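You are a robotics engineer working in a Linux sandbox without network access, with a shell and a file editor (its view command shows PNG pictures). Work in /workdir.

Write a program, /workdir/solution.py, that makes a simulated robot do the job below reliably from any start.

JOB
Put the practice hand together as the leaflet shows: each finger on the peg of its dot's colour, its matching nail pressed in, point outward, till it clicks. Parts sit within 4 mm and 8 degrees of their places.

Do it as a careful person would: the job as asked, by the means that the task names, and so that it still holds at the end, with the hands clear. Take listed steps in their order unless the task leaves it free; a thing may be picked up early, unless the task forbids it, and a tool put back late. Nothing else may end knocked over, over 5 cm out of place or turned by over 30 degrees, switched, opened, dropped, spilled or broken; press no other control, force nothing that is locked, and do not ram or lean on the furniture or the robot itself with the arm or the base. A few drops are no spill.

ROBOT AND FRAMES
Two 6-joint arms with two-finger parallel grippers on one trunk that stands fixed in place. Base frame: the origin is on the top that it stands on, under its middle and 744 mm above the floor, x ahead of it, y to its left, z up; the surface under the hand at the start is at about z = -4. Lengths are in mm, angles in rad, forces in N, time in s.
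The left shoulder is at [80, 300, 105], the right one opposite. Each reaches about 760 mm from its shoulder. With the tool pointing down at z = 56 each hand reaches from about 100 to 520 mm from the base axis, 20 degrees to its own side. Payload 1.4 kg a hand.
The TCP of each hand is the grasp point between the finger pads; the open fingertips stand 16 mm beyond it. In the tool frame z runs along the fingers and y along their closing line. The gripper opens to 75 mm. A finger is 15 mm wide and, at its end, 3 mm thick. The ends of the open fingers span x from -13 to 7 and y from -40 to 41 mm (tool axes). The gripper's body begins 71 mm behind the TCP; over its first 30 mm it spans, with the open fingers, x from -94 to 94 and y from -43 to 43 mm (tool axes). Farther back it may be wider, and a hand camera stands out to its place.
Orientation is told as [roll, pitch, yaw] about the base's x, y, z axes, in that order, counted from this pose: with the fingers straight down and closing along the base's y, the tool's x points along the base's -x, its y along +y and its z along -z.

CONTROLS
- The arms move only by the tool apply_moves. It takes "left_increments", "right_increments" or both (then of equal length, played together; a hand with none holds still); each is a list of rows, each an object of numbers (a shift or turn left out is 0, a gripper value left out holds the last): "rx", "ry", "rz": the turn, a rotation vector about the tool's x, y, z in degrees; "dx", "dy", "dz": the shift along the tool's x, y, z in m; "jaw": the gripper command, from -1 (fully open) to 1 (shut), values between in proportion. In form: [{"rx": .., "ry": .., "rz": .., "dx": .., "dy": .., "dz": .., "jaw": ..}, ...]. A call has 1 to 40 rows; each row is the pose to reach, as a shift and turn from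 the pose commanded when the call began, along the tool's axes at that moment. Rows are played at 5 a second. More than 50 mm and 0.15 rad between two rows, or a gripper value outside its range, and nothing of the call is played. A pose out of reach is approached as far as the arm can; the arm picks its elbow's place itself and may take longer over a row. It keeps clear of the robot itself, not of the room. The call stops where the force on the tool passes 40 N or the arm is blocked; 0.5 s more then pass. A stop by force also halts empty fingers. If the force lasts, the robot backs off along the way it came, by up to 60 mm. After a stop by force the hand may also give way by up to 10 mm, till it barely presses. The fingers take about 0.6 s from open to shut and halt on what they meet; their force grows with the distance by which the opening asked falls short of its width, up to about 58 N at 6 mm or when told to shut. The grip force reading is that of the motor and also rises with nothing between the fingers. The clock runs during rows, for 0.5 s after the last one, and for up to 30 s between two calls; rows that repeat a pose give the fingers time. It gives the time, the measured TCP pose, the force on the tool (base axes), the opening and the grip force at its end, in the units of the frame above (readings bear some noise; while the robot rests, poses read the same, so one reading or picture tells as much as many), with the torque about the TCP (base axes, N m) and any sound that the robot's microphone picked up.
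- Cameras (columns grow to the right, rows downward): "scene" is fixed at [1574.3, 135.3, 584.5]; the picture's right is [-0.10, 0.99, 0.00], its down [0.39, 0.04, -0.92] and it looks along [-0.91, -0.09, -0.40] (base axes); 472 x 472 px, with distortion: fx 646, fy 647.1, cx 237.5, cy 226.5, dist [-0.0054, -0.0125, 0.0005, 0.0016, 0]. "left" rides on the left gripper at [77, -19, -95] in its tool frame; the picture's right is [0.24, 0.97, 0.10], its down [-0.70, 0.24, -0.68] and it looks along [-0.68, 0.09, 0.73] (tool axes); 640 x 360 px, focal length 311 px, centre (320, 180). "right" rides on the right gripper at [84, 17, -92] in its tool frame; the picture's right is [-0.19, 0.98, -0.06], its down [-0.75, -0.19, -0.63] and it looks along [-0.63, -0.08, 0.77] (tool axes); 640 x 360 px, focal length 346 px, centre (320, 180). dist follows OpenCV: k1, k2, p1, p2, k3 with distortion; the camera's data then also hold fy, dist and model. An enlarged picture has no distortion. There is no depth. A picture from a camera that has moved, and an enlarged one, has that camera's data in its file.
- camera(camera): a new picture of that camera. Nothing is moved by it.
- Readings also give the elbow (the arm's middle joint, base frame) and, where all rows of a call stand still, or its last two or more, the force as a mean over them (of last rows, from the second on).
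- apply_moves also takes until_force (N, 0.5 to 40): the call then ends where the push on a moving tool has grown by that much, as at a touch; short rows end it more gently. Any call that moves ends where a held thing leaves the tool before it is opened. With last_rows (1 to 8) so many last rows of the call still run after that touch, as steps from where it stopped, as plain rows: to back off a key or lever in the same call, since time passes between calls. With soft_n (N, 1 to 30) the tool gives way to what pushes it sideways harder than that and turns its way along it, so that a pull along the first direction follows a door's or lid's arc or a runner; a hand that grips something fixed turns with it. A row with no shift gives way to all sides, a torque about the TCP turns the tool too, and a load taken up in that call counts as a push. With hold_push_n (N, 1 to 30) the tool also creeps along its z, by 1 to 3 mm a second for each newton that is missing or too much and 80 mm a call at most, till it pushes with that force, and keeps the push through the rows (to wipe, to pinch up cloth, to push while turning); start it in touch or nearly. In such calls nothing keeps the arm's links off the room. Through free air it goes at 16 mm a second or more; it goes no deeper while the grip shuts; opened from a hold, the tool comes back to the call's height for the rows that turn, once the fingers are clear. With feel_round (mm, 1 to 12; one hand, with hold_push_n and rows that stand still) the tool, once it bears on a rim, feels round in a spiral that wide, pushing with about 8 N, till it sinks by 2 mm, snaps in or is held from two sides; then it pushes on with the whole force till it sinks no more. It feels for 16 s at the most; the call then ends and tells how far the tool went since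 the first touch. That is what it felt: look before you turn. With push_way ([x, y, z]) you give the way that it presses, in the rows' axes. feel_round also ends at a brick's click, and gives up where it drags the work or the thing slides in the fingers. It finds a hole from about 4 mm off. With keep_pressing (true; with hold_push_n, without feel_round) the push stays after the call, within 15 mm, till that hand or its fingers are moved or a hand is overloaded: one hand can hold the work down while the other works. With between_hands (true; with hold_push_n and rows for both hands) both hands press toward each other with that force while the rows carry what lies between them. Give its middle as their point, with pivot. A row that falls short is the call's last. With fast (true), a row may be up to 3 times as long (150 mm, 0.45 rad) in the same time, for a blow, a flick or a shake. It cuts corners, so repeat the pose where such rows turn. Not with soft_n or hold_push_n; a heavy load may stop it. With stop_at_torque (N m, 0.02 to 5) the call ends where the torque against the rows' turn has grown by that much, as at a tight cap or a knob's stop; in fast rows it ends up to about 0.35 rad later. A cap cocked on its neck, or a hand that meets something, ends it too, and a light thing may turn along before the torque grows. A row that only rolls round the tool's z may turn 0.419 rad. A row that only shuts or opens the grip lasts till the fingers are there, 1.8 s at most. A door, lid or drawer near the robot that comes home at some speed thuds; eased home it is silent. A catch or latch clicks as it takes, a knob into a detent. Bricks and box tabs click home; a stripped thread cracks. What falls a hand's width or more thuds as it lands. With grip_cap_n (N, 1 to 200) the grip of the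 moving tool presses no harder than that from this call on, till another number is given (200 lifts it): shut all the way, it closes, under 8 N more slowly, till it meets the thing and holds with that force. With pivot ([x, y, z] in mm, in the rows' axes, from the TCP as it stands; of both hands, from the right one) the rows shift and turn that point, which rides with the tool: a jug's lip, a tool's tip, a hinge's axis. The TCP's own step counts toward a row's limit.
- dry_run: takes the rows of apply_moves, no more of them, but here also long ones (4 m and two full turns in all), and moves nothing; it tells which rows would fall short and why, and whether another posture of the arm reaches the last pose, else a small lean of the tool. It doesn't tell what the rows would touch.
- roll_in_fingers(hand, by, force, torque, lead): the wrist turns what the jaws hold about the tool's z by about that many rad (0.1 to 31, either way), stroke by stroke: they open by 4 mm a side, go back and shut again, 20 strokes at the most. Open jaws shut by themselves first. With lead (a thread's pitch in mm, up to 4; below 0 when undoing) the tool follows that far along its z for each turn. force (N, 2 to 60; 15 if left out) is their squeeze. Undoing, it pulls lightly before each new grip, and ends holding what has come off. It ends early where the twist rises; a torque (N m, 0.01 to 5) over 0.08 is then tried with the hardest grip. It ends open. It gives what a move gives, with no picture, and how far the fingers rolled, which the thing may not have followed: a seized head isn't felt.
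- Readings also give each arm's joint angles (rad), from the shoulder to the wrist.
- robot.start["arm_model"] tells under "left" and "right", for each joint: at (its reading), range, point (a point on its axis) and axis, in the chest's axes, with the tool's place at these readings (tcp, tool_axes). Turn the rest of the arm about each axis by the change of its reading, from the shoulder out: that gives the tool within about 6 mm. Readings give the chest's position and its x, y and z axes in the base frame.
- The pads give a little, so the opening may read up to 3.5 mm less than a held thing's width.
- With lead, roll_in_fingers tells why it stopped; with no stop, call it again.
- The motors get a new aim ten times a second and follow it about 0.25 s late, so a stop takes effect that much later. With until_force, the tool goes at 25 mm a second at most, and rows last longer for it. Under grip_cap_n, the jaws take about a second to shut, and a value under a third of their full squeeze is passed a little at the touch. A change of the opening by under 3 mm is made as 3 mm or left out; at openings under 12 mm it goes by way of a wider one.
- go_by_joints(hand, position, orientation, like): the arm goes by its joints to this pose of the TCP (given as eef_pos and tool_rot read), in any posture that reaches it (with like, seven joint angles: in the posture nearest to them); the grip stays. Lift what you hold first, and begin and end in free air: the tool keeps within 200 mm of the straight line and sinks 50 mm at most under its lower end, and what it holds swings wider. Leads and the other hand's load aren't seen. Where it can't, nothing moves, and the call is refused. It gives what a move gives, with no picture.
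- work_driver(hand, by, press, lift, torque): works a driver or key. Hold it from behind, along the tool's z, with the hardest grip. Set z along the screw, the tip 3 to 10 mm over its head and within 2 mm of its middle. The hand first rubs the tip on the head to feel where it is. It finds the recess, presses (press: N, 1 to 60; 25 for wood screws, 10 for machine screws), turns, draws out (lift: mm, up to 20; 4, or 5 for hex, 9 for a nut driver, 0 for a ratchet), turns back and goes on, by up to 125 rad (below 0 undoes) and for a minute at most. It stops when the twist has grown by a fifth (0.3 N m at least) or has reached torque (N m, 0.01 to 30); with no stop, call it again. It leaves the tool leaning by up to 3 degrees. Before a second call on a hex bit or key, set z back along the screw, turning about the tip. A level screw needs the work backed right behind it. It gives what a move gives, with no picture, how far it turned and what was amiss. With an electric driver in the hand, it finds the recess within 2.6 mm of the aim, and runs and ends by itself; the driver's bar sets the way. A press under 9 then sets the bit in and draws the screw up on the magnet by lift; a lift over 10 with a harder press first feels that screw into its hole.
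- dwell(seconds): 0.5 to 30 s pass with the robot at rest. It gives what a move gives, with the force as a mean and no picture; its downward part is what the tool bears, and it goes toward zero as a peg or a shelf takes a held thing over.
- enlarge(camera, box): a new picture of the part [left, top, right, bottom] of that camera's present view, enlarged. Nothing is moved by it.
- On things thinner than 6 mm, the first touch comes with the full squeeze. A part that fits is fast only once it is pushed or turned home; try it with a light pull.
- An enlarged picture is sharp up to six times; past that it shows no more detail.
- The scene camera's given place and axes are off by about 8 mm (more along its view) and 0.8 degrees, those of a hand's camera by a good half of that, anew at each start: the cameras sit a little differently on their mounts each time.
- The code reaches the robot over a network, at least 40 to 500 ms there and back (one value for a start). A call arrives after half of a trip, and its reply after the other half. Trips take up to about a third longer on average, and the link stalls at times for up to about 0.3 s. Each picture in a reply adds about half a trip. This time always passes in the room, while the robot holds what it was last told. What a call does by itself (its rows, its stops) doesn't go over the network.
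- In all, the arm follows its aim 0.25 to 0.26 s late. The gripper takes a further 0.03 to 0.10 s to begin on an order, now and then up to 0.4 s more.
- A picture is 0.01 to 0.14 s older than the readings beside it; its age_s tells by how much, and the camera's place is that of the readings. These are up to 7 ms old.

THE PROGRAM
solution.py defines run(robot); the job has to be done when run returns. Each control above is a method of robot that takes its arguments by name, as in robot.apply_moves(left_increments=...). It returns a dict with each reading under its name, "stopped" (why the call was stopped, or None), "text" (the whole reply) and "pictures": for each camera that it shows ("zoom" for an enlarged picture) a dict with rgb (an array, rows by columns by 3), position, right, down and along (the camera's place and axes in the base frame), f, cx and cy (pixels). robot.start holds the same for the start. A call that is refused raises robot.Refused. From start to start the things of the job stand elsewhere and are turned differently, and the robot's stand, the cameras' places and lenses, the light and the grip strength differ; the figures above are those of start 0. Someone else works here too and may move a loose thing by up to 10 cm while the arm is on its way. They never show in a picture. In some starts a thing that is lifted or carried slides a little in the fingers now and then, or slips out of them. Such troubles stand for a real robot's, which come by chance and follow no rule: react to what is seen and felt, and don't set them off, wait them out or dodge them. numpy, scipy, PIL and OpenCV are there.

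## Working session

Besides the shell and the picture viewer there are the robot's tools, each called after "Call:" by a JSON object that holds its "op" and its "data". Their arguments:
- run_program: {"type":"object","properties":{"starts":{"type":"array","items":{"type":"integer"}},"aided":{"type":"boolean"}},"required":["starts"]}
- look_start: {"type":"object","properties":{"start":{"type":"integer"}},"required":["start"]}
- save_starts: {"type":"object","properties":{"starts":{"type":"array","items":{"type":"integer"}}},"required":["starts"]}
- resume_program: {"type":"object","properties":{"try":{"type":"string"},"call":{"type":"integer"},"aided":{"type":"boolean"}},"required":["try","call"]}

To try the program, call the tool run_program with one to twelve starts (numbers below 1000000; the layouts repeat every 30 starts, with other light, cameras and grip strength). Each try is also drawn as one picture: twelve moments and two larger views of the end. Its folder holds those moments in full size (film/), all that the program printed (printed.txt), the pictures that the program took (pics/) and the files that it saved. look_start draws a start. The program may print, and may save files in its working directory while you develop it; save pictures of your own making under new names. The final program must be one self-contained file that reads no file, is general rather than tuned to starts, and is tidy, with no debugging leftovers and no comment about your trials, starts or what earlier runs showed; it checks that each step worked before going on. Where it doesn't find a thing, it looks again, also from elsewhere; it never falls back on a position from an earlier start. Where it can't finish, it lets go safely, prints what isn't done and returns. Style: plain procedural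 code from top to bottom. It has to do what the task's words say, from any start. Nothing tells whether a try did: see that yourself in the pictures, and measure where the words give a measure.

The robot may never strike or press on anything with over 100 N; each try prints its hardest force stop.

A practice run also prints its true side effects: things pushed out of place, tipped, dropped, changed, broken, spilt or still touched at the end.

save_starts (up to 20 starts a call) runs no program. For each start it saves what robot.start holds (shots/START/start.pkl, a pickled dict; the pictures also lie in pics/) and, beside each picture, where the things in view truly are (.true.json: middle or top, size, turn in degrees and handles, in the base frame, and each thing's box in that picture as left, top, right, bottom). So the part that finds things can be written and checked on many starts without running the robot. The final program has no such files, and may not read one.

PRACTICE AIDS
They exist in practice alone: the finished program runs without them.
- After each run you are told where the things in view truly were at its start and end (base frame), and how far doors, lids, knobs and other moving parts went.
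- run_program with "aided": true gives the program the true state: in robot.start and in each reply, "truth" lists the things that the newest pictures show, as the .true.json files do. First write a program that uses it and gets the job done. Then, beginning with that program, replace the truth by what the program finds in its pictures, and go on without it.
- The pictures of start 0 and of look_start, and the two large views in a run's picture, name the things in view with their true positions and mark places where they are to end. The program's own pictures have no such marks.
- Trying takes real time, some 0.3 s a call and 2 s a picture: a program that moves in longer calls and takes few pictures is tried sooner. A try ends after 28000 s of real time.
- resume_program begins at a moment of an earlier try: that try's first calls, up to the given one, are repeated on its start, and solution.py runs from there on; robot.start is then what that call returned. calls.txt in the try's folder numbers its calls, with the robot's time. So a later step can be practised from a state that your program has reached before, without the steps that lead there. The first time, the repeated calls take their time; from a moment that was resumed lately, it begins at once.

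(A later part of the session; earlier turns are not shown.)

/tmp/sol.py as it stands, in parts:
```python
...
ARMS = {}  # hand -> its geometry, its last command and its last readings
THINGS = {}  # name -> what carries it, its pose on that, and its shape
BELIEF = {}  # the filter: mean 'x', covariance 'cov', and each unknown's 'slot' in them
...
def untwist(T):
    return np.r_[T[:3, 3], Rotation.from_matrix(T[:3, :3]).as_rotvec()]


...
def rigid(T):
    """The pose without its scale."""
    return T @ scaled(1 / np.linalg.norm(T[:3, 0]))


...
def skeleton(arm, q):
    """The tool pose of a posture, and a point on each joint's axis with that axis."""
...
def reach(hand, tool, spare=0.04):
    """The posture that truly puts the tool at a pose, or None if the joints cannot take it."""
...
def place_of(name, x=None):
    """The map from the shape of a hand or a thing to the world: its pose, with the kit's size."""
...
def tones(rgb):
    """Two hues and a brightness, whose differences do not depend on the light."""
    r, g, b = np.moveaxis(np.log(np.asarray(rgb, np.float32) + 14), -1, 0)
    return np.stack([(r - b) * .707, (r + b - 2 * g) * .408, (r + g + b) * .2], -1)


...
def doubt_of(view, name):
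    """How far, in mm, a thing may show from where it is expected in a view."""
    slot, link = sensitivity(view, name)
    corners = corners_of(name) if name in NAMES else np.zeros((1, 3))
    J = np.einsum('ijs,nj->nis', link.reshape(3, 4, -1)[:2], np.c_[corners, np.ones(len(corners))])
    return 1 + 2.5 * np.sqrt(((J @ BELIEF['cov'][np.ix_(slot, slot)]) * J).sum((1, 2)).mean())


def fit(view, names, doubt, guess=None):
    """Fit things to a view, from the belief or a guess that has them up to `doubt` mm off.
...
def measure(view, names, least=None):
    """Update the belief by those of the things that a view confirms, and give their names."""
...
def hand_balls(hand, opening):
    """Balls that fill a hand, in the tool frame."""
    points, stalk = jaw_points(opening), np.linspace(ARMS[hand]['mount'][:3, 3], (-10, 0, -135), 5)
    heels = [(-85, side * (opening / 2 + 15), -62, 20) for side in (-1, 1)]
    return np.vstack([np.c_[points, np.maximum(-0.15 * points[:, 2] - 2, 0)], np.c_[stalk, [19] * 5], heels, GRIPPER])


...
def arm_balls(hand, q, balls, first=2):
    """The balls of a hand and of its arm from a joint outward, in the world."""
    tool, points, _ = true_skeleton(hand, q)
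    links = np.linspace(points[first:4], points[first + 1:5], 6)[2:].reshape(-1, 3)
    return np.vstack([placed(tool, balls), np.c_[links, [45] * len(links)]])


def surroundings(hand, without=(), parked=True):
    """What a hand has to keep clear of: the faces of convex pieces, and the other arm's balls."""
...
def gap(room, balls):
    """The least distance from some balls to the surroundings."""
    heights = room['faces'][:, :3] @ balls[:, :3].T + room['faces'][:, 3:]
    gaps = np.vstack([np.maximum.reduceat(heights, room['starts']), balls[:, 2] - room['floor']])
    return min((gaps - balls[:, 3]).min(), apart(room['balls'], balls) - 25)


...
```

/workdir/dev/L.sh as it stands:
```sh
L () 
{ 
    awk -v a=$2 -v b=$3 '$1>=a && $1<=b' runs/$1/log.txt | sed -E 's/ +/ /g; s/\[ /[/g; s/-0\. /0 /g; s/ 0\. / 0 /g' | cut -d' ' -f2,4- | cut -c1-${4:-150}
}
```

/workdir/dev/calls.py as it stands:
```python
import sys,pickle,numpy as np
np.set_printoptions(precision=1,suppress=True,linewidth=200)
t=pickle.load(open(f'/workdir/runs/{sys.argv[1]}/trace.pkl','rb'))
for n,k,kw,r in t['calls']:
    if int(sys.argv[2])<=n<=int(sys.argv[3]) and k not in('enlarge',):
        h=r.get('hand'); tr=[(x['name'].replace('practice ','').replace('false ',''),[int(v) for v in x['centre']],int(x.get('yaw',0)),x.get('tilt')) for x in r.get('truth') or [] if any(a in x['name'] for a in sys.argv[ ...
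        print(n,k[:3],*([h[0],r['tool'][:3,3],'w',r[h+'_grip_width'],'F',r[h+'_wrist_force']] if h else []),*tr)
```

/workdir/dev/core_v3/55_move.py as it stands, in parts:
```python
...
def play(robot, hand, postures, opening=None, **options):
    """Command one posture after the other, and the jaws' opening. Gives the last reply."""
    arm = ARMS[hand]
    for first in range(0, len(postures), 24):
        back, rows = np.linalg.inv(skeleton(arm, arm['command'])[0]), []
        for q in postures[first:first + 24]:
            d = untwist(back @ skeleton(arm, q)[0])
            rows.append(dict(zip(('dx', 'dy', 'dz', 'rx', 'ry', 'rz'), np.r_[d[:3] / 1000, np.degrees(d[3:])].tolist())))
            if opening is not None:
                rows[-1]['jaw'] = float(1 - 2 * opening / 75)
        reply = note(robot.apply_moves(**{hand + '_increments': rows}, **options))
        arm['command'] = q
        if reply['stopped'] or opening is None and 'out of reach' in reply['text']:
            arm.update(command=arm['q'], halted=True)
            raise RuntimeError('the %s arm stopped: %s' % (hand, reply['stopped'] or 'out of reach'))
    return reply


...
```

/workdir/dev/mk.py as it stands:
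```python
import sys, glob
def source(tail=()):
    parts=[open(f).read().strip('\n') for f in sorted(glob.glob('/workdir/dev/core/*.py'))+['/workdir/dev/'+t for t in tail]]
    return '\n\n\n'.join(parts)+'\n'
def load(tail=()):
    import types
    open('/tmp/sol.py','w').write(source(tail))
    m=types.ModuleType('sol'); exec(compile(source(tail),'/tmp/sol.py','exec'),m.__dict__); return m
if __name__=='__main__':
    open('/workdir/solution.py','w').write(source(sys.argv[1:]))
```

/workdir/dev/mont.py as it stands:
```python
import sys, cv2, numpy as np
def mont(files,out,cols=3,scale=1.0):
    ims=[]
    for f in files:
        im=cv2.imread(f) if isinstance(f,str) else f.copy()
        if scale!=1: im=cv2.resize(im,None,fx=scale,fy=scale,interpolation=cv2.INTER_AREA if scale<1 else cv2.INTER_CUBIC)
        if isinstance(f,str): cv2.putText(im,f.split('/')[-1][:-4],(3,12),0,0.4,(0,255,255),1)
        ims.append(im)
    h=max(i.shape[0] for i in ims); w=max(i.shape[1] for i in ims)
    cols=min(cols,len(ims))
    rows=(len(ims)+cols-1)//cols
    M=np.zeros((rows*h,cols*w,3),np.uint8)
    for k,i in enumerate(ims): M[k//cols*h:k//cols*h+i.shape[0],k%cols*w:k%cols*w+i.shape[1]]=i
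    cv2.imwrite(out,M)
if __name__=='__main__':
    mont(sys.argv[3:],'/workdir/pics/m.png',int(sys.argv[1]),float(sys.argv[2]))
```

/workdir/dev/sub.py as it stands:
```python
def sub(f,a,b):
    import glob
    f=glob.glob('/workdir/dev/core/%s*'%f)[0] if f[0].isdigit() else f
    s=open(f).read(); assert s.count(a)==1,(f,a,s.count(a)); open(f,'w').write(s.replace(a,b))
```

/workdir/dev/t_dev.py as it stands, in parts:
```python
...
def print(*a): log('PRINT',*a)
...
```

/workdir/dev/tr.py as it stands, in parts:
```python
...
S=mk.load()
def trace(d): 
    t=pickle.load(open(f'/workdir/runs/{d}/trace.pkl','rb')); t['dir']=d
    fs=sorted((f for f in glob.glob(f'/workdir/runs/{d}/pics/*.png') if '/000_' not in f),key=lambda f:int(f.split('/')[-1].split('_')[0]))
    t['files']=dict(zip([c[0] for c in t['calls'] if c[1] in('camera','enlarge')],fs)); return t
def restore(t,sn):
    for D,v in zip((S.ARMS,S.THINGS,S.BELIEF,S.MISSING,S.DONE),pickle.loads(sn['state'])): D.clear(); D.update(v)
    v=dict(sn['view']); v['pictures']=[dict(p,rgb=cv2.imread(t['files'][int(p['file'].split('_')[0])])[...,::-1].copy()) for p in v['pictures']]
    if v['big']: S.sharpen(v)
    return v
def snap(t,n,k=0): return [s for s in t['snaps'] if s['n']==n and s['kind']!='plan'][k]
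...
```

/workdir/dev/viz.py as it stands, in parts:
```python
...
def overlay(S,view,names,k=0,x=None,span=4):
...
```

```bash
cd /workdir/dev; python3 - <<'E'
from tr import *
import glob,re,os
for d in sorted(glob.glob('/workdir/runs/0[12][9012]_*/trace.pkl')):
    if int(d.split('/')[3][:3])<19: continue
    t=pickle.load(open(d,'rb')); A=pickle.loads(t['snaps'][-1]['state'])[0]; C=[c for c in t['calls'] if 'cmd' in c[3]]
    mm=lambda r:(lambda Cc,Q:(round(np.linalg.norm((Cc-Q)[:3,3])),round(1000*np.linalg.norm(S.untwist(Cc@np.linalg.inv(Q))[3:]))))(S.skeleton(A[r['hand']],r['cmd'])[0],S.skeleton(A[r['hand']],r['q'])[0])
    quiet=[]
    for i,(n,k,kw,r) in enumerate(C[:-1]):
        m=re.search(r'out of reach.*',r['text']); rows=kw[r['hand']+'_increments']
        if m: print(d.split('/')[3],n,len(rows),'jaw' in rows[0],r['cmd'],mm(C[i-1][3]),mm(r),mm(C[i+1][3]),re.sub('the arm |short by |that pose from this posture','',m[0][48:])[:110])
        elif 'jaw' in rows[0] and C[i-1][3]['hand']==r['hand']: quiet.append(mm(C[i-1][3])[1])
    print('   quiet',sorted(quiet)[-4:]) if max(quiet+[0])>44 else 0
E
```

```text
   quiet [24, 34, 38, 46]
   quiet [13, 22, 39, 49]
021_start37 505 2 True [ 0.94  0.47  1.47  1.1  -0.25  1.96] (17, 57) (19, 63) (22, 12) row 1 (row 1: can't take ; 0.0 mm and 0.052 rad)
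021_start37 522 2 True [ 1.24  0.38  1.6   1.12  0.02 -1.72] (19, 60) (20, 61) (23, 8) row 1 (row 1: can't take ; 0.0 mm and 0.052 rad)
022_start67 996 2 True [ 0.94  0.46  1.49  1.07 -0.24  1.96] (16, 51) (17, 54) (6, 37) row 1 (row 1: can't take ; 0.0 mm and 0.052 rad)
   quiet [20, 21, 26, 52]
022_start83 517 1 False [ 1.53  0.83  0.91  1.49  0.31 -0.62] (8, 12) (11, 15) (12, 17) row 1 (row 1: would meet the robot's body; 3.0 mm and 0.0 rad)
022_start83 533 1 False [ 1.53  0.87  0.83  1.52  0.31 -0.63] (5, 12) (10, 15) (9, 12) row 1 (row 1: would meet the robot's body; 3.0 mm and 0.0 rad)
022_start83 549 1 False [ 1.53  0.83  0.91  1.49  0.3  -0.63] (10, 13) (13, 16) (11, 13) row 1 (row 1: would meet the robot's body; 3.0 mm and 0.0 rad)
022_start83 564 1 False [ 1.54  0.87  0.84  1.51  0.3  -0.63] (9, 9) (13, 12) (12, 11) row 1 (row 1: would meet the robot's body; 3.0 mm and 0.0 rad)
022_start83 580 1 False [ 1.53  0.84  0.9   1.48  0.3  -0.64] (11, 13) (15, 16) (12, 15) row 1 (row 1: would meet the robot's body; 3.0 mm and 0.0 rad)
022_start83 594 1 False [ 1.54  0.88  0.81  1.53  0.3  -0.63] (6, 10) (11, 11) (10, 11) row 1 (row 1: would meet the robot's body; 3.0 mm and 0.0 rad)
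```

```bash
cd /workdir; . dev/L.sh; L 022_start83 594 720 | grep -v -E "measure l l|measure r r" | grep -E "STEP|PRINT|lower|ref:|red" | head -40; echo; L 022_start63 320 352| grep -E "STEP|PRINT|lower|puf:|purple"; python3 dev/calls.py 022_start63 330 337 little | cut -c1-130;  python3 dev/calls.py 022_start83 607 614 thumb | cut -c1-130
```

```text
594 lower 0.0 +0 [-0.5 0.6 6. ] [-0.1 0 -0.1] lag [0. 0 0. 0 0. 0.]
594 PRINT the right arm stopped: out of reach
596 STEP pick red finger right [-0.4 -13.7 11.4] p4 r18 k-39 r None
603 lower 18.0 +0 [-0.1 0.1 0.1] [0.1 -0.1 -0.1] lag [-2. -5. 13. -11. 0 -1.]
612 lower 0.0 +4 [0. 0.6 4.8] [-0.1 -0.3 -0.2] lag [-2. 24. 33. -34. 6. -4.]
613 PRINT the jaws have missed the red finger
614 STEP look_for red finger 0
628 find l red nail False ren:9 
628 find l red finger True ref:32 (None, array([-9., 98., 0., -0., 0., 177.]))
628 STEP pick red finger right [-0.6 -21.4 11.5] p4 r18 k-39 r None
637 lower 18.0 +0 [0 -0.3 2.2] [-0.1 -0.3 0 ] lag [-1. 29. 6. -12. 10. -4.]
646 lower 0.0 +4 [-0.3 0.4 6. ] [-0.3 -0.1 -0.1] lag [1. 33. 35. -38. 3. 6.]
646 PRINT something is in the way of the right hand
647 STEP pick red finger right [-0.4 -13.7 11.5] p4 r18 k-39 r None
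656 lower 18.0 +0 [-0.3 0.6 3.7] [-0.3 -0.2 0.1] lag [-2. 26. 26. -27. 2. 9.]
665 lower 0.0 +4 [-0.4 0.4 5.3] [-0.2 -0.1 -0.3] lag [-6. 31. 36. -38. -4. -5.]
666 PRINT the jaws have missed the red finger
667 STEP look_for red finger 0
680 find l red finger True ref:33 (None, array([-15., 103., 0., -0., -0., 173.]))
680 STEP pick red finger left [-0.1 -35.9 3.8] p7 r-2 k-14 t None
684 measure l ref:97 cam [-0.1 0 0 ] [-0.6 0 0 0 0. -0.1]
687 lower 18.0 +0 [0.7 0.2 -0.6] [-0.2 -0.1 -0.1] lag [-5. 3. 2. -3. 4. 0.]
689 measure l ref:97 cam [0 0 0.] [0.1 -0.2 0 0. 0 0.1]
692 lower 0.0 +0 [-0.3 -0.2 -0.7] [0 -0.2 0 ] lag [0. 3. 1. 3. -2. -5.]
696 measure l ref:13 NOT red finger cam [0. 0 0.] [0. 0 0. 0 0. -0.]
696 choose red finger True [-0.1 -39.5 2.3] p7 r0 k0 t
696 STEP set_down red finger left [-0.1 -39.5 2.3] p7 r0 k0 t [361. 302. 0 0. 0 177.]
700 measure l ref:79 cam [0. 0 0.] [0. 0.4 -0.2 0.2 0.1 -0.1]
703 lower 2.0 +0 [0.3 0.6 0.2] [0.1 0 -0.2] lag [-3. 1. 3. -2. 1. -0.]
708 measure l ref:99 cam [1. 0.1 0.2] [0.5 0.2 0.1 0.5 0.2 0.2]
708 STEP pick red finger left [0. -13.6 4.2] p0 r0 k0 r None
713 measure l ref:98 cam [0. 0 -0.] [-0.4 0 0. -0.2 0 0.1]
716 lower 18.0 +0 [-0.6 -0.1 -0.1] [-0.3 0.1 -0.1] lag [2. 3. 5. -9. 2. 1.]
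718 measure l ref:97 cam [0. 0.1 0 ] [-0.1 0.4 0 0 0 -0.1]

323 STEP pick purple finger right [2.5 -15. 13.5] p21 r-36 k-39 t None
327 measure r puf:87 cam [0.7 0.3 -0.2] [2. 1.3 0 0 0 0.2]
330 lower 18.0 +0 [0. 0.6 -0.1] [-0.1 0 0 ] lag [-4. -19. 27. -20. -1. 1.]
332 measure r puf:79 cam [0 0 -0.] [0. 0.2 0 0. 0 0 ]
335 lower 0.0 +0 [-1. -0.1 -1. ] [0 0.1 0 ] lag [-2. -10. 9. -12. -4. 0.]
336 PRINT the jaws have missed the purple finger
337 STEP look_for purple finger 0
350 find r purple finger True puf:44 (None, array([698., -240., 0., -0., 0., -138.]))
350 STEP pick purple finger right [0.3 -14. 10.9] p32 r-20 k0 t None
330 app r [ 665.  -221.    43.6] w 73.3 F [2.1, 1.2, 0.6] ('little finger', [677, -226, 7], -176, 0)
331 cam ('little finger', [677, -226, 7], -176, 0)
333 app r [ 664.8 -222.3   36. ] w 73.3 F [2.1, 1.6, 1.2] ('little finger', [677, -226, 7], -176, 0)
334 app r [ 665.2 -222.1   30.8] w 73.3 F [11.1, 2.8, 1.6] ('little finger', [677, -226, 7], -176, 0)
335 app r [ 664.  -221.9   24.8] w 73.3 F [-4.0, -0.7, -0.5] ('little finger', [677, -226, 7], -176, 0)
336 app r [ 668.6 -222.5   32.1] w 0.0 F [1.3, 0.1, 0.4] ('little finger', [683, -232, 7], -139, 0)
337 app r [ 668.8 -221.2   71.2] w 0.0 F [-10.5, -3.2, -2.2] ('little finger', [683, -232, 7], -139, 0)
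607 app r [  4.7 107.2  32.3] w 74.9 F [0.1, -1.7, 1.6] ('thumb', [3, 111, 0], -177, 0)
608 app r [  4.5 107.8  31.2] w 74.9 F [0.2, 2.5, 4.8] ('thumb', [3, 111, 0], -177, 0)
609 app r [  4.6 107.6  31.5] w 74.9 F [0.1, 0.8, 3.8] ('thumb', [3, 111, 0], -177, 0)
610 app r [  4.6 107.6  31.5] w 74.9 F [1.2, 1.4, 3.0] ('thumb', [3, 111, 0], -177, 0)
611 app r [  4.6 107.6  31.5] w 74.9 F [0.2, 1.0, 3.5] ('thumb', [3, 111, 0], -177, 0)
612 app r [  4.6 107.6  31.5] w 74.9 F [0.8, 1.4, 3.5] ('thumb', [3, 111, 0], -177, 0)
613 app r [ -1.4 117.1  35.8] w 0.0 F [-1.1, 1.7, 2.9] ('thumb', [-4, 117, 0], 177, 0)
614 app r [ -2.5 117.5  78.2] w 0.0 F [-0.4, -0.3, -0.3] ('thumb', [-4, 117, 0], 177, 0)
```

```bash
cd /workdir/dev; python3 - <<'E'
from tr import *
t=trace('022_start83'); restore(t,snap(t,605)); h='right'
for n in (517,564,608,637,646,656,665):
    r=[c for c in t['calls'] if c[0]==n][0][3]
    room=S.surroundings(h,['red finger'],False); B=S.hand_balls(h,r['right_grip_width']); W=S.arm_balls(h,r['q'],B)
    g=np.array([S.gap(room,w[None]) for w in W]); print(n,r['tool'][:3,3].round(),r['tool'][:3,2],r['tool'][:3,0],r['right_grip_width'],r['right_wrist_torque'],r['right_wrist_force'])
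    for i in [i for i in np.argsort(g) if W[i,3]>12][:1]+[np.argmin(g)]: print('    ',W[i].round(),g[i].round(1),B[i].round() if i<len(B) else '')
print(S.ARMS['left']['foot'])
ims=[cv2.imread(t['files'][n]) for n in (511 if 511 in t['files'] else max(k for k in t['files'] if k<517)-1,604,638,657)]
cv2.imwrite('/workdir/pics/m.png',np.vstack([np.hstack(ims[:2]),np.hstack(ims[2:])]))
E
```

```text
517 [  3. 107.  32.] [-0.31 -0.09 -0.95] [-0.6  -0.75  0.27] 74.9 [0.37, -0.14, -0.12] [1.8, 1.4, 3.6]
     [ 72.  14. 275.  45.] 5.3 
     [ 72.  14. 275.  45.] 5.3 
564 [  4. 115.  32.] [-0.31 -0.09 -0.95] [-0.6  -0.75  0.27] 74.9 [0.45, -0.12, -0.13] [0.6, 2.0, 4.9]
     [ 73.  21. 270.  45.] 6.3 
     [ 73.  21. 270.  45.] 6.3 
608 [  4. 108.  31.] [-0.31 -0.09 -0.95] [-0.6  -0.75  0.27] 74.9 [0.36, -0.18, -0.17] [0.2, 2.5, 4.8]
     [ 73.  14. 274.  45.] 6.2 
     [ 73.  14. 274.  45.] 6.2 
637 [ -3. 120.  47.] [-0.32 -0.05 -0.95] [-0.68 -0.68  0.27] 74.9 [-0.02, -0.02, -0.02] [0.2, 0.1, 0.3]
     [ 71.  14. 281.  45.] 4.1 
     [ 71.  14. 281.  45.] 4.1 
646 [ -4. 120.  33.] [-0.32 -0.05 -0.95] [-0.68 -0.68  0.27] 74.9 [0.26, -0.18, -0.1] [0.5, -2.0, 3.4]
     [ 71.  15. 274.  45.] 4.1 
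     [ 71.  15. 274.  45.] 4.1 
656 [ -4. 113.  49.] [-0.32 -0.05 -0.95] [-0.68 -0.68  0.27] 74.9 [-0.03, 0.01, 0.0] [0.3, 5.2, 0.3]
     [ 71.   7. 286.  45.] 3.9 
     [ 71.   7. 286.  45.] 3.9 
665 [ -3. 113.  32.] [-0.32 -0.05 -0.95] [-0.68 -0.68  0.27] 74.9 [0.24, -0.17, -0.06] [-0.4, 0.2, 2.9]
     [ 72.   9. 278.  45.] 4.7 
     [ 72.   9. 278.  45.] 4.7 
[ 60. 300. 105.]
```

View /workdir/pics/m.png

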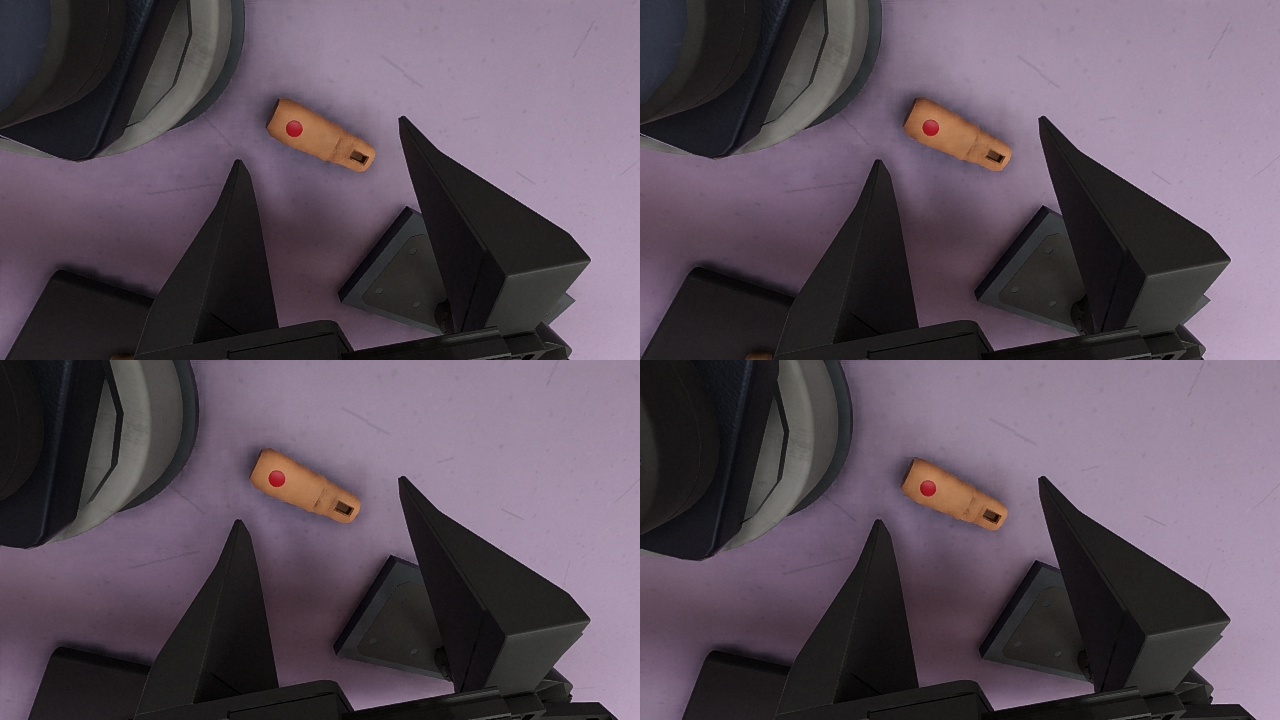

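```bash
cd /workdir; . dev/L.sh; L 022_start70 436 524 170 | grep -v -E "measure l l|measure r r[ie][gr]" | grep -E "STEP|PRINT|lower|press|te[fn]:|teal"; python3 dev/calls.py 022_start70 455 505 "teal" "middle f" | awk 'NR%3==0' | cut -c1-170 | sed -E 's/ +/ /g; s/F \[[^]]*\]//'; python3 dev/tr.py 022_start70 .5 441 451 456 461 491 2>&1 | tail -1
```

```text
438 measure r ten:81 cam [0. 0 -0.] [0.2 -0.1 0.2 -0.2 1.5 -0.5]
438 STEP insert teal nail right [0. -3.4 5.2] p-7 r1 k0 r
441 measure r ten:57 NOT teal nail cam [0. 0 -0.] [0 0 0. 0 0. -0.]
441 choose teal nail True [-0.2 -4.7 6.9] p-22 r0 k0 r
443 measure r ten:53 bob:100 tef:100 blf:97 puf:100 yef:89 cam [0.2 0 0. ] [-0.1 -0.4 -0.1 -0.9 0.2 -0.2]
445 lower 15.1 +0 [0.3 0.1 -1.3] [0.1 0.1 0.1] lag [-3. -6. 6. -4. 5. 1.]
447 measure r ten:49 bob:98 tef:97 blf:99 puf:100 yef:94 cam [0. 0.1 0.1] [0 -0.3 0.1 -1.3 0.2 0 ]
450 lower 6.1 +0 [0 0 -1.1] [-0.3 0.3 -0.1] lag [0 0 3. -6. -4. -4.]
451 press 0 2.1 [0.7 0.4 2.2] [0 0 0.1] F [2.5, 1.6, 3.9] 14.2 rel [-0.3 -0.8 2.2 0 -0.1 -0.1]
452 press 4 1.5 [-0.3 0.5 1.6] [0.1 -0.1 0.1] F [1.5, 1.1, 5.2] 14.2 rel [0.6 -0.2 1.5 -0.1 0 -0.1]
453 press 11 -0.0 [-0.4 -0.2 0 ] [0 0.1 0 ] F [-1.8, -2.1, 10.7] 14.2 rel [0.2 0.4 0 0.1 0 0 ]
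454 press 18 -1.3 [-1.4 -0.8 -1.3] [-0.1 0.3 0.2] F [-1.9, -1.0, 17.0] 14.2 rel [0.7 1.5 -1.3 0.3 -0.1 -0.1]
455 press 24 -3.4 [-3.5 -2. -3.5] [-0.2 0.8 0.3] F [-1.6, -0.9, 22.2] 14.2 rel [1.7 3.9 -3.4 0.8 -0.3 -0.2]
456 press 3 1.6 [0 0.6 1.7] [0. -0.2 0.1] F [0.2, 0.8, 3.2] 14.2 rel [0.4 -0.5 1.6 -0.2 0 -0.1]
461 measure r ten:52 bob:96 tef:80 blf:99 puf:100 yef:95 NOT teal nail cam [0 0 0.] [0. 0 0. 0 0. 0.]
461 PRINT the teal nail is not where it was
461 STEP look_for teal nail 0
473 measure r tef:100 cam [0.2 -0.1 -0.1] [0.4 -0.3 0 0.1 0.4 -0.1]
473 find r teal nail True ten:18 ('board', array([420., -50., 14., 2., -4., 144.]))
473 STEP pick teal nail right [0. -2.6 7.1] p-8 r0 k0 r board
477 measure r ten:90 cam [0 -0.1 0.1] [-1.1 2. 9.8 -8.1 3.7 -2.3]
480 lower 18.0 +0 [-0.2 1.1 1. ] [0 -0.2 -0.1] lag [-3. -2. 3. -4. -3. -0.]
482 measure r ten:83 cam [0 0 0.1] [0.3 0.9 0.5 0 0. 0 ]
487 lower 0.0 +2 [1.2 -0.5 0.1] [0.1 0 -0.1] lag [-3. 3. 3. -3. 2. -3.]
491 measure r ten:62 NOT teal nail cam [0. 0 0.] [0. 0 0 0. 0 0.]
491 choose teal nail False [-1. -3.1 6.6] p-8 r0 k0 r
491 PRINT the teal nail does not show in the jaws
491 STEP set_down teal nail right [-1. -3.1 6.6] p-8 r0 k0 r [242. -10. 1. 1. 23. 176.]
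499 lower 2.0 +4 [-0.5 -2.6 9.5] [0.4 0.2 -0.1] lag [-1. 44. 32. -51. 21. 2.]
499 PRINT something is in the way of the right hand
500 STEP set_down teal nail right [-1. -3.1 6.6] p-8 r0 k0 r [237. -3. 1. 11. -12. -94.]
504 lower 2.0 +0 [-0.1 0.3 -0.1] [0. -0.2 0.2] lag [3. 4. 6. -8. -8. 5.]
505 press 1 1.5 [-0.1 0.4 1.5] [0.2 0.1 0 ] F [0.8, 1.4, 3.5] 14.2 rel [174.4 71.4 -17.4 8.4 16.2 122.4]
509 measure r ten:85 cam [0.3 -0.3 -0.3] [-1. -0.7 0.2 0.3 -0.2 -0.6]
509 STEP look_for teal nail 0
522 measure r tef:0 NOT teal finger cam [0 0 -0.] [0. 0 0 0 0 -0.]
522 find r teal nail True ten:11 (None, array([236., -2., 1., 11., -12., -93.]))
522 STEP pick teal nail right [0. -2.6 7.4] p-16 r0 k0 r None
457 app r [417.3 -54.5 44.1] w 22.2  ('middle finger', [400, -81, 18], 142, 0) ('teal nail', [428, -45, 25], 142, 12)
460 cam ('middle finger', [400, -81, 18], 142, 0) ('teal nail', [428, -45, 25], 142, 12)
464 cam ('middle finger', [400, -81, 18], 142, 0) ('teal nail', [428, -45, 25], 142, 12)
476 cam ('middle finger', [400, -81, 18], 142, 0) ('teal nail', [428, -45, 25], 142, 12)
480 app r [416.6 -54.7 65.4] w 23.8  ('middle finger', [400, -81, 18], 142, 0) ('teal nail', [428, -45, 25], 142, 12)
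484 app r [415.5 -56.4 51.8] w 23.8  ('middle finger', [400, -81, 18], 142, 0) ('teal nail', [428, -45, 25], 142, 12)
487 app r [417.1 -56.8 46.8] w 23.8  ('middle finger', [400, -81, 18], 142, 0) ('teal nail', [428, -45, 25], 142, 12)
490 cam ('middle finger', [399, -82, 49], 142, 0) ('teal nail', [427, -46, 56], 141, 12)
494 app r [242.8 -2.7 35.8] w 14.2  ('middle finger', [245, -44, 23], 177, 22) ('teal nail', [247, 1, 12], 176, 13)
497 app r [242.9 -6.2 34.2] w 14.2  ('middle finger', [245, -50, 12], 177, 8) ('teal nail', [247, -3, 11], 177, 13)
500 app r [242.5 -7.6 68.1] w 14.2  ('middle finger', [245, -49, 29], 177, 13) ('teal nail', [247, -4, 43], 177, 14)
503 app r [229.5 -2.4 29.7] w 14.2  ('middle finger', [238, -39, 5], -111, 90) ('teal nail', [232, -1, 5], -95, 13)
IndexError: list index out of range
```

```bash
cd /workdir; python3 dev/calls.py 022_start70 435 456 "teal" | cut -c1-170 | sed -E 's/ +/ /g; s/F \[[^]]*\]//' | awk 'NR%2==1'; python3 dev/calls.py 022_start79 394 418 "teal" | cut -c1-170 | sed -E 's/ +/ /g; s/F \[[^]]*\]//' | awk 'NR%3==1'; . dev/L.sh; L 022_start79 396 423 170; cd dev; python3 - <<'E'
from tr import *
ims=[]
for d,ns in (('022_start70',(438,443)),('022_start79',(396,401))):
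    t=trace(d)
    for n in ns:
        sn=snap(t,n); v=restore(t,sn); S.measure(v,sn['args'][0]); ims.append(viz.overlay(S,v,['teal nail'],1))
mont(ims,'/workdir/pics/m.png',2,1)
E
```

```text
435 app r [239.9 -6.8 21.5] w 14.2  ('teal nail', [244, -4, -1], -129, 15)
437 cam ('teal nail', [243, -6, 33], -129, 15)
440 cam ('teal nail', [426, -45, 63], 144, 1)
444 app r [416.2 -54.2 59.2] w 14.2  ('teal nail', [427, -43, 39], 142, 12)
446 cam ('teal nail', [428, -44, 37], 142, 13)
449 app r [416.6 -55.1 51.4] w 14.2  ('teal nail', [427, -44, 32], 142, 12)
451 app r [417.6 -54.5 44.3] w 14.2  ('teal nail', [428, -44, 25], 142, 12)
453 app r [416.5 -55.2 42.1] w 14.2  ('teal nail', [428, -45, 25], 142, 12)
455 app r [413.5 -56.9 38.7] w 14.2  ('teal nail', [428, -45, 25], 142, 12)
394 cam ('teal nail', [186, -139, 51], -106, 1)
398 cam ('teal nail', [428, 49, 65], 93, 0)
403 app r [420.7 46.6 55.7] w 13.9  ('teal nail', [433, 47, 35], 92, 1)
407 app r [421.3 45.5 49.8] w 13.9  ('teal nail', [434, 47, 31], 92, 0)
410 app r [422.4 45.3 48.5] w 13.9  ('teal nail', [435, 46, 30], 92, 0)
413 app r [421.4 46.2 39.8] w 13.9  ('teal nail', [435, 46, 22], 92, 0)
416 app r [419.1 45. 33.6] w 13.9  ('teal nail', [435, 46, 21], 92, 0)
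399 measure r ten:55 NOT teal nail cam [0. 0 0.] [0. 0 0. 0 0. 0.]
399 choose teal nail True [0 -3.8 5.6] p-15 r0 k0 r
401 measure r ten:55 bob:100 yef:98 tef:99 blf:97 puf:100 cam [0.2 -0.9 -0.4] [0. 0 0. 0.1 -0.1 0.1]
403 lower 15.0 +0 [-0.6 1.5 -0.6] [0. 0.3 -0.3] lag [-3. -15. 25. -17. -5. -2.]
405 measure r ten:82 bob:100 yef:95 tef:99 blf:98 puf:100 cam [-0.2 -0.5 0.5] [0. 0.4 0.2 0.4 0.1 -0.2]
411 lower 6.0 +3 [-0.4 -0.2 -0.8] [0.2 0.2 -0.1] lag [1. -1. 6. -6. -2. -1.]
412 press 0 -0.4 [0.1 0 -0.4] [0.1 0.2 0 ] F [2.3, 2.2, 2.1] 13.9 rel [0. -0.1 -0.4 0.2 0.1 -0.1]
413 press 4 -1.3 [-0.2 0.2 -1.3] [0.1 0.2 0 ] F [2.0, 0.3, 4.6] 13.9 rel [0.2 0.2 -1.3 0.2 0.1 -0.1]
414 press 11 -3.2 [-0.4 0.1 -3.2] [0.1 0.2 0 ] F [1.6, 2.6, 12.6] 13.9 rel [0.1 0.4 -3.2 0.2 0.1 0 ]
415 press 18 -4.6 [-1.4 0 -4.7] [0.2 0.5 -0.1] F [2.0, 2.5, 18.4] 13.9 rel [0.1 1.4 -4.6 0.5 0.2 0 ]
416 TEXT ['heard: snap'] None
416 press 24 -7.5 [-2.6 -1.1 -7.6] [0.4 0.9 -0.2] F [-1.0, 0.7, 21.6] 13.9 snap rel [-1. 2.8 -7.5 0.9 0.5 0 ]
417 TEXT ['heard: pop'] None
418 press 3 -0.9 [-0.4 0 -0.9] [0.1 0.1 0 ] F [1.7, 1.2, 4.4] 13.9 rel [0. 0.4 -0.9 0.1 0.1 -0.1]
423 measure r ten:94 bob:98 yef:100 tef:100 blf:98 puf:100 cam [0.1 0.1 0 ] [-0.1 -0.7 1.3 0.9 0.3 -0.1]
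423 PRINT the teal nail is not home yet
423 STEP push_home teal nail left [0.09 0.68 1.26 0.02 0.01 0 ]Traceback (most recent call last):
  File "<stdin>", line 6, in <module>
  File "/workdir/dev/tr.py", line 14, in snap
    def snap(t,n,k=0): return [s for s in t['snaps'] if s['n']==n and s['kind']!='plan'][k]
                              ~~~~~~~~~~~~~~~~~~~~~~~~~~~~~~~~~~~~~~~~~~~~~~~~~~~~~~~~~~^^^
IndexError: list index out of range
```

View /workdir/pics/m.png

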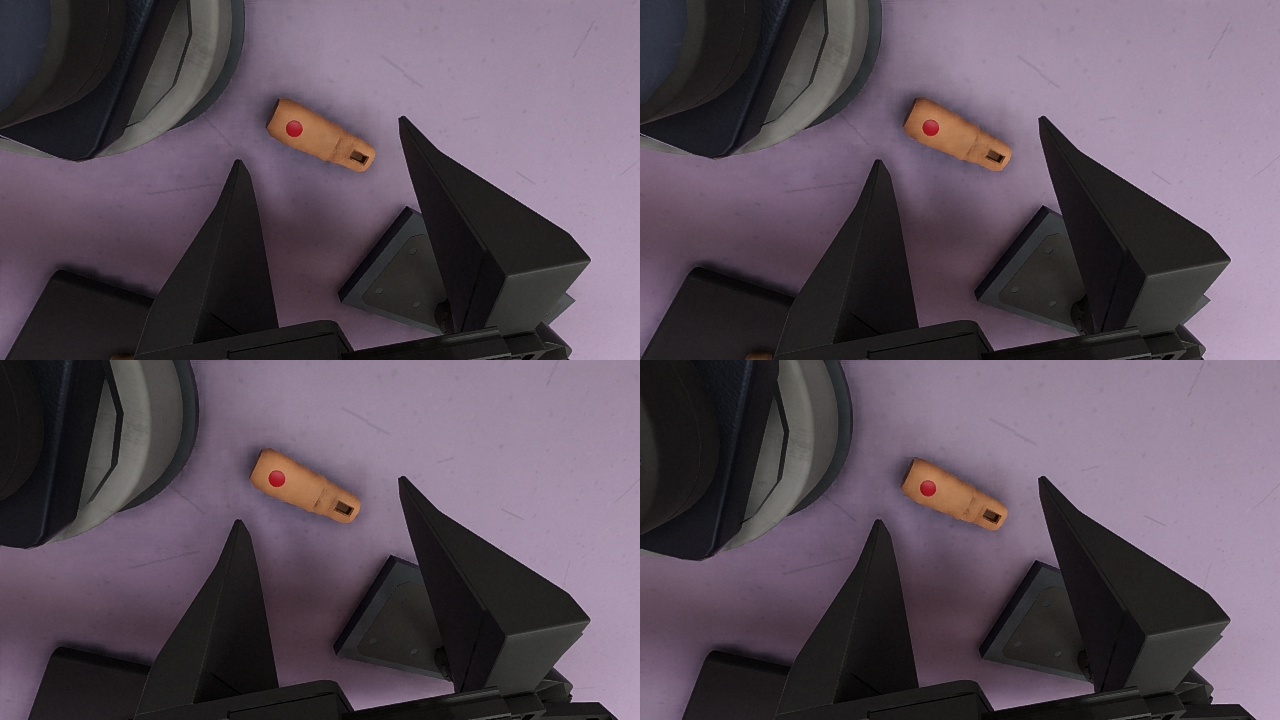

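```bash
cd /workdir/dev; rm -f ../pics/m.png; python3 - <<'E'
from tr import *
ims=[]
for d,ns in (('022_start70',(438,441)),('022_start79',(395,399))):
    t=trace(d)
    for n in ns:
        sn=snap(t,n); v=restore(t,sn); print(S.doubt_of(v,'teal nail'),S.fit(v,['teal nail'],S.doubt_of(v,'teal nail'))[2]); ims.append(viz.overlay(S,v,['teal nail'],1))
mont(ims,'/workdir/pics/m.png',2,1)
E
```

```text
5.256251385798778 {'teal nail': np.float64(0.8160919540229885)}
2.18588841050466 {'teal nail': np.float64(0.5708812260536399)}
5.24065104232129 {'teal nail': np.float64(0.8871595330739299)}
2.083054495871613 {'teal nail': np.float64(0.5555555555555556)}
```

View /workdir/pics/m.png

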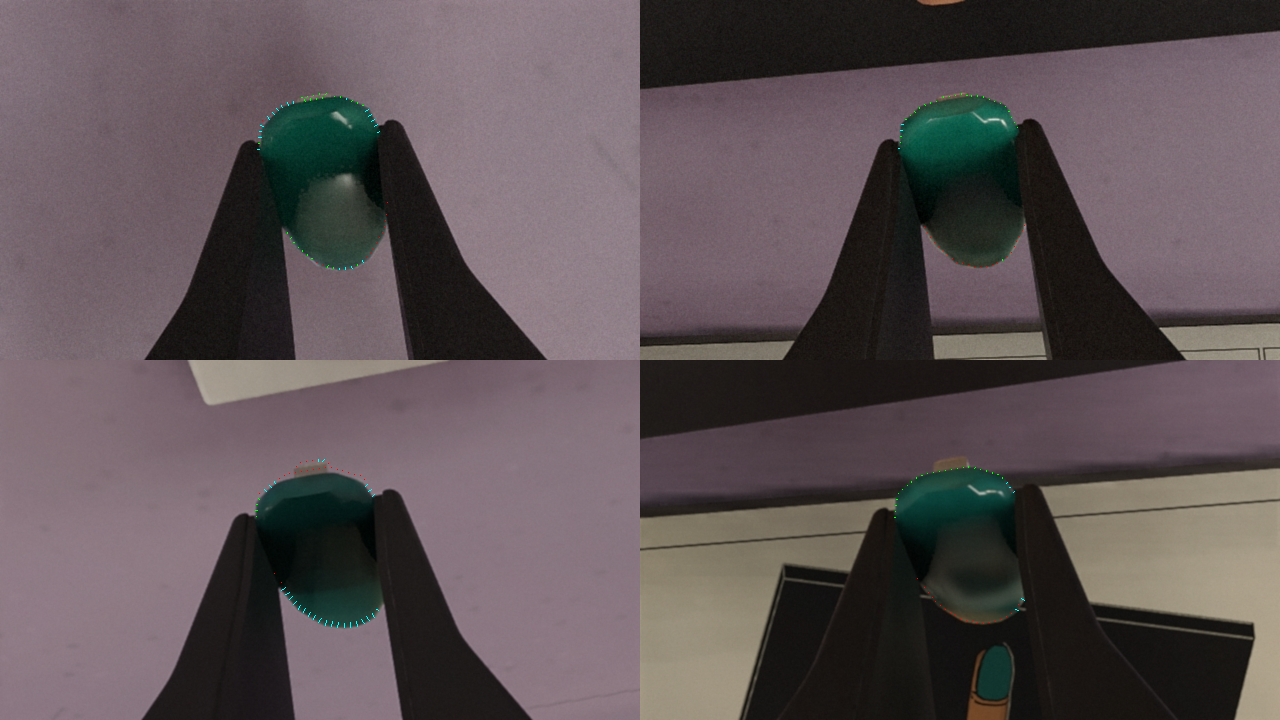

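```bash
cd /workdir/dev; cat > tm.py <<'E'
# replay close measurements: share of the first name; tm.py out.pkl RUN...
import sys,pickle
from tr import *
out={}
for d in sys.argv[2:]:
    t=trace(d)
    for sn in t['snaps']:
        if sn['kind']!='measure' or sn['view']['big']: continue
        names=sn['args'][0]
        if names[0] not in S.PARTS or len(names)>1: continue
        v=restore(t,sn); n=names[0]; x,cov,sh=S.fit(v,names,min(S.doubt_of(v,n),25))
        key={'teal':'middle','blue':'ring','yellow':'index','purple':'little','red':'thumb'}[n.split()[0]] if 'finger' in n else n.split()[0]+' false'
        tr_=[a for k,a in sn['truth'].items() if key in k and a['n']>=sn['n']-1]; T=S.rigid(S.place_of(n,x))
        out[d,sn['n']]=(n,S.THINGS[n]['parent'] in S.HANDS,sh.get(n,0),np.degrees(np.arccos(np.clip(T[2,2],-1,1)))-tr_[0]['tilt'] if tr_ else np.nan)
pickle.dump(out,open(sys.argv[1],'wb'))
E
export OMP_NUM_THREADS=1; B=$(cd ../runs; ls -d 022_*); python3 tm.py /tmp/m_old.pkl $B & sleep 5
python3 - <<'E'
from sub import sub
sub('40', """    level = np.einsum('nsk,nk->ns', tones(rgb), contrast / (contrast ** 2).sum(1, keepdims=True))
""", """    full = np.linalg.norm(contrast, axis=1, keepdims=True)
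    level = np.einsum('nsk,nk->ns', tones(rgb), contrast / full / np.minimum(full, 0.55))  # gloss dulls a colour
""")
E
python3 tm.py /tmp/m_new.pkl $B; wait; cat > tm2.py <<'E'
import pickle,numpy as np,sys
np.set_printoptions(precision=2,suppress=True)
a,b=(pickle.load(open(f,'rb')) for f in sys.argv[1:3])
for sort in('finger','nail'):
    for held in(0,1):
        K=[k for k in a if sort in a[k][0] and a[k][1]==held]
        for D in(a,b): print(sort,held,len(K),np.percentile([D[k][2] for k in K],[2,5,10,25,50]),'tilt err',np.nanpercentile(np.abs([D[k][3] for k in K]),[50,90,98]))
print([(k[0][-2:],k[1],a[k][0][:2]+a[k][0].split()[1][0]+'h'*a[k][1],int(100*a[k][2]),int(100*b[k][2])) for k in a if b[k][2]<.72])
E
python3 tm2.py /tmp/m_old.pkl /tmp/m_new.pkl
```

```text
finger 0 209 [0.32 0.8  0.91 0.95 0.97] tilt err [  0.03   0.43 174.32]
finger 0 209 [0.24 0.81 0.92 0.96 0.97] tilt err [  0.03   0.43 174.32]
finger 1 166 [0.43 0.61 0.68 0.79 0.84] tilt err [  0.48   3.38 171.13]
finger 1 166 [0.45 0.66 0.72 0.82 0.86] tilt err [  0.48   3.38 171.07]
nail 0 174 [0.81 0.86 0.92 0.97 0.98] tilt err [0.03 0.33 0.88]
nail 0 174 [0.89 0.92 0.95 0.97 0.99] tilt err [0.03 0.34 0.84]
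nail 1 126 [0.57 0.62 0.72 0.82 0.93] tilt err [0.44 0.97 2.17]
nail 1 126 [0.78 0.83 0.89 0.94 0.97] tilt err [0.45 1.05 1.82]
[('60', 219, 'tef', 0, 0), ('63', 136, 'tef', 0, 0), ('63', 369, 'pufh', 70, 71), ('67', 594, 'tefh', 61, 64), ('67', 599, 'tefh', 69, 69), ('67', 604, 'tefh', 67, 71), ('67', 616, 'tefh', 67, 68), ('67', 620, 'tefh', 65, 65), ('67', 632, 'tef', 67, 71), ('67', 667, 'tefh', 67, 68), ('70', 222, 'yefh', 61, 66), ('70', 250, 'yefh', 58, 61), ('70', 362, 'refh', 66, 69), ('70', 491, 'tenh', 62, 54), ('70', 773, 'bln', 2, 11), ('70', 856, 'yen', 54, 8), ('73', 223, 'yefh', 69, 70), ('73', 226, 'yefh', 60, 65), ('73', 266, 'pufh', 34, 36), ('73', 815, 'blfh', 38, 38), ('73', 828, 'blf', 0, 0), ('81', 454, 'yen', 84, 7), ('83', 696, 'refh', 13, 20), ('87', 230, 'tefh', 62, 69), ('87', 233, 'tefh', 55, 66), ('87', 241, 'tef', 25, 16), ('87', 356, 'blf', 0, 0), ('87', 419, 'blfh', 31, 32), ('87', 442, 'yef', 63, 62)]
```

```bash
cd /workdir/dev; python3 - <<'E'
from sub import sub
sub('40', """    full = np.linalg.norm(contrast, axis=1, keepdims=True)
    level = np.einsum('nsk,nk->ns', tones(rgb), contrast / full / np.minimum(full, 0.55))  # gloss dulls a colour
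""", """    full = np.linalg.norm(contrast, axis=1)
    level = np.einsum('nsk,nk->ns', tones(rgb), contrast / full[:, None] ** 2)
""")
sub('40', "np.where(strength > 0.2, np.minimum", "np.where(strength > np.minimum(0.2, 0.11 / full), np.minimum")
E
export OMP_NUM_THREADS=1; python3 tm.py /tmp/m_a.pkl 022_start{60,63,67,70,73} & sleep 3;  python3 tm.py /tmp/m_b.pkl 022_start{76,79,81,83,87}; wait; python3 -c "
import pickle
pickle.dump({**pickle.load(open('/tmp/m_a.pkl','rb')),**pickle.load(open('/tmp/m_b.pkl','rb'))},open('/tmp/m_new.pkl','wb'))"; python3 tm2.py /tmp/m_old.pkl /tmp/m_new.pkl
cat > tv.py <<'E'
# overlays after the fit: tv.py RUN:n ...
import sys,os
from tr import *
if os.path.exists('/workdir/pics/m.png'): os.remove('/workdir/pics/m.png')
ims=[]
for a in sys.argv[1:]:
    d,n=a.split(':'); t=trace(d); sn=snap(t,int(n)); v=restore(t,sn); names=sn['args'][0]
    x,cov,sh=S.fit(v,names,min(max(S.doubt_of(v,k) for k in names),25)); S.BELIEF['x']=x; print(a,{k:round(float(s),2) for k,s in sh.items()})
    ims.append(viz.overlay(S,v,names,1))
mont(ims,'/workdir/pics/m.png',2 if len(ims)<5 else 3,1 if len(ims)<5 else .8)
E
python3 tv.py 022_start87:{233,241,442} 022_start70:250 022_start73:226 022_start60:202
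```

```text
finger 0 209 [0.32 0.8  0.91 0.95 0.97] tilt err [  0.03   0.43 174.32]
finger 0 209 [0.27 0.81 0.92 0.96 0.97] tilt err [  0.03   0.43 174.32]
finger 1 166 [0.43 0.61 0.68 0.79 0.84] tilt err [  0.48   3.38 171.13]
finger 1 166 [0.45 0.66 0.71 0.82 0.85] tilt err [  0.48   3.38 171.11]
nail 0 174 [0.81 0.86 0.92 0.97 0.98] tilt err [0.03 0.33 0.88]
nail 0 174 [0.88 0.91 0.94 0.97 0.99] tilt err [0.03 0.33 0.87]
nail 1 126 [0.57 0.62 0.72 0.82 0.93] tilt err [0.44 0.97 2.17]
nail 1 126 [0.79 0.84 0.89 0.94 0.96] tilt err [0.43 1.02 1.62]
[('60', 219, 'tef', 0, 0), ('63', 136, 'tef', 0, 0), ('63', 369, 'pufh', 70, 71), ('67', 594, 'tefh', 61, 63), ('67', 599, 'tefh', 69, 69), ('67', 604, 'tefh', 67, 71), ('67', 616, 'tefh', 67, 68), ('67', 620, 'tefh', 65, 64), ('67', 632, 'tef', 67, 71), ('67', 667, 'tefh', 67, 68), ('70', 222, 'yefh', 61, 66), ('70', 250, 'yefh', 58, 61), ('70', 362, 'refh', 66, 66), ('70', 773, 'bln', 2, 9), ('70', 856, 'yen', 54, 54), ('73', 223, 'yefh', 69, 71), ('73', 226, 'yefh', 60, 65), ('73', 266, 'pufh', 34, 35), ('73', 812, 'blfh', 71, 71), ('73', 815, 'blfh', 38, 38), ('73', 828, 'blf', 0, 0), ('81', 111, 'tefh', 53, 67), ('83', 696, 'refh', 13, 17), ('87', 230, 'tefh', 62, 65), ('87', 233, 'tefh', 55, 63), ('87', 241, 'tef', 25, 19), ('87', 356, 'blf', 0, 0), ('87', 419, 'blfh', 31, 32), ('87', 442, 'yef', 63, 63)]
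022_start87:233 {'teal finger': 0.63}
022_start87:241 {'teal finger': 0.2}
022_start87:442 {'yellow finger': 0.63}
022_start70:250 {'yellow finger': 0.62}
022_start73:226 {'yellow finger': 0.66}
022_start60:202 {'teal finger': 0.79}
```

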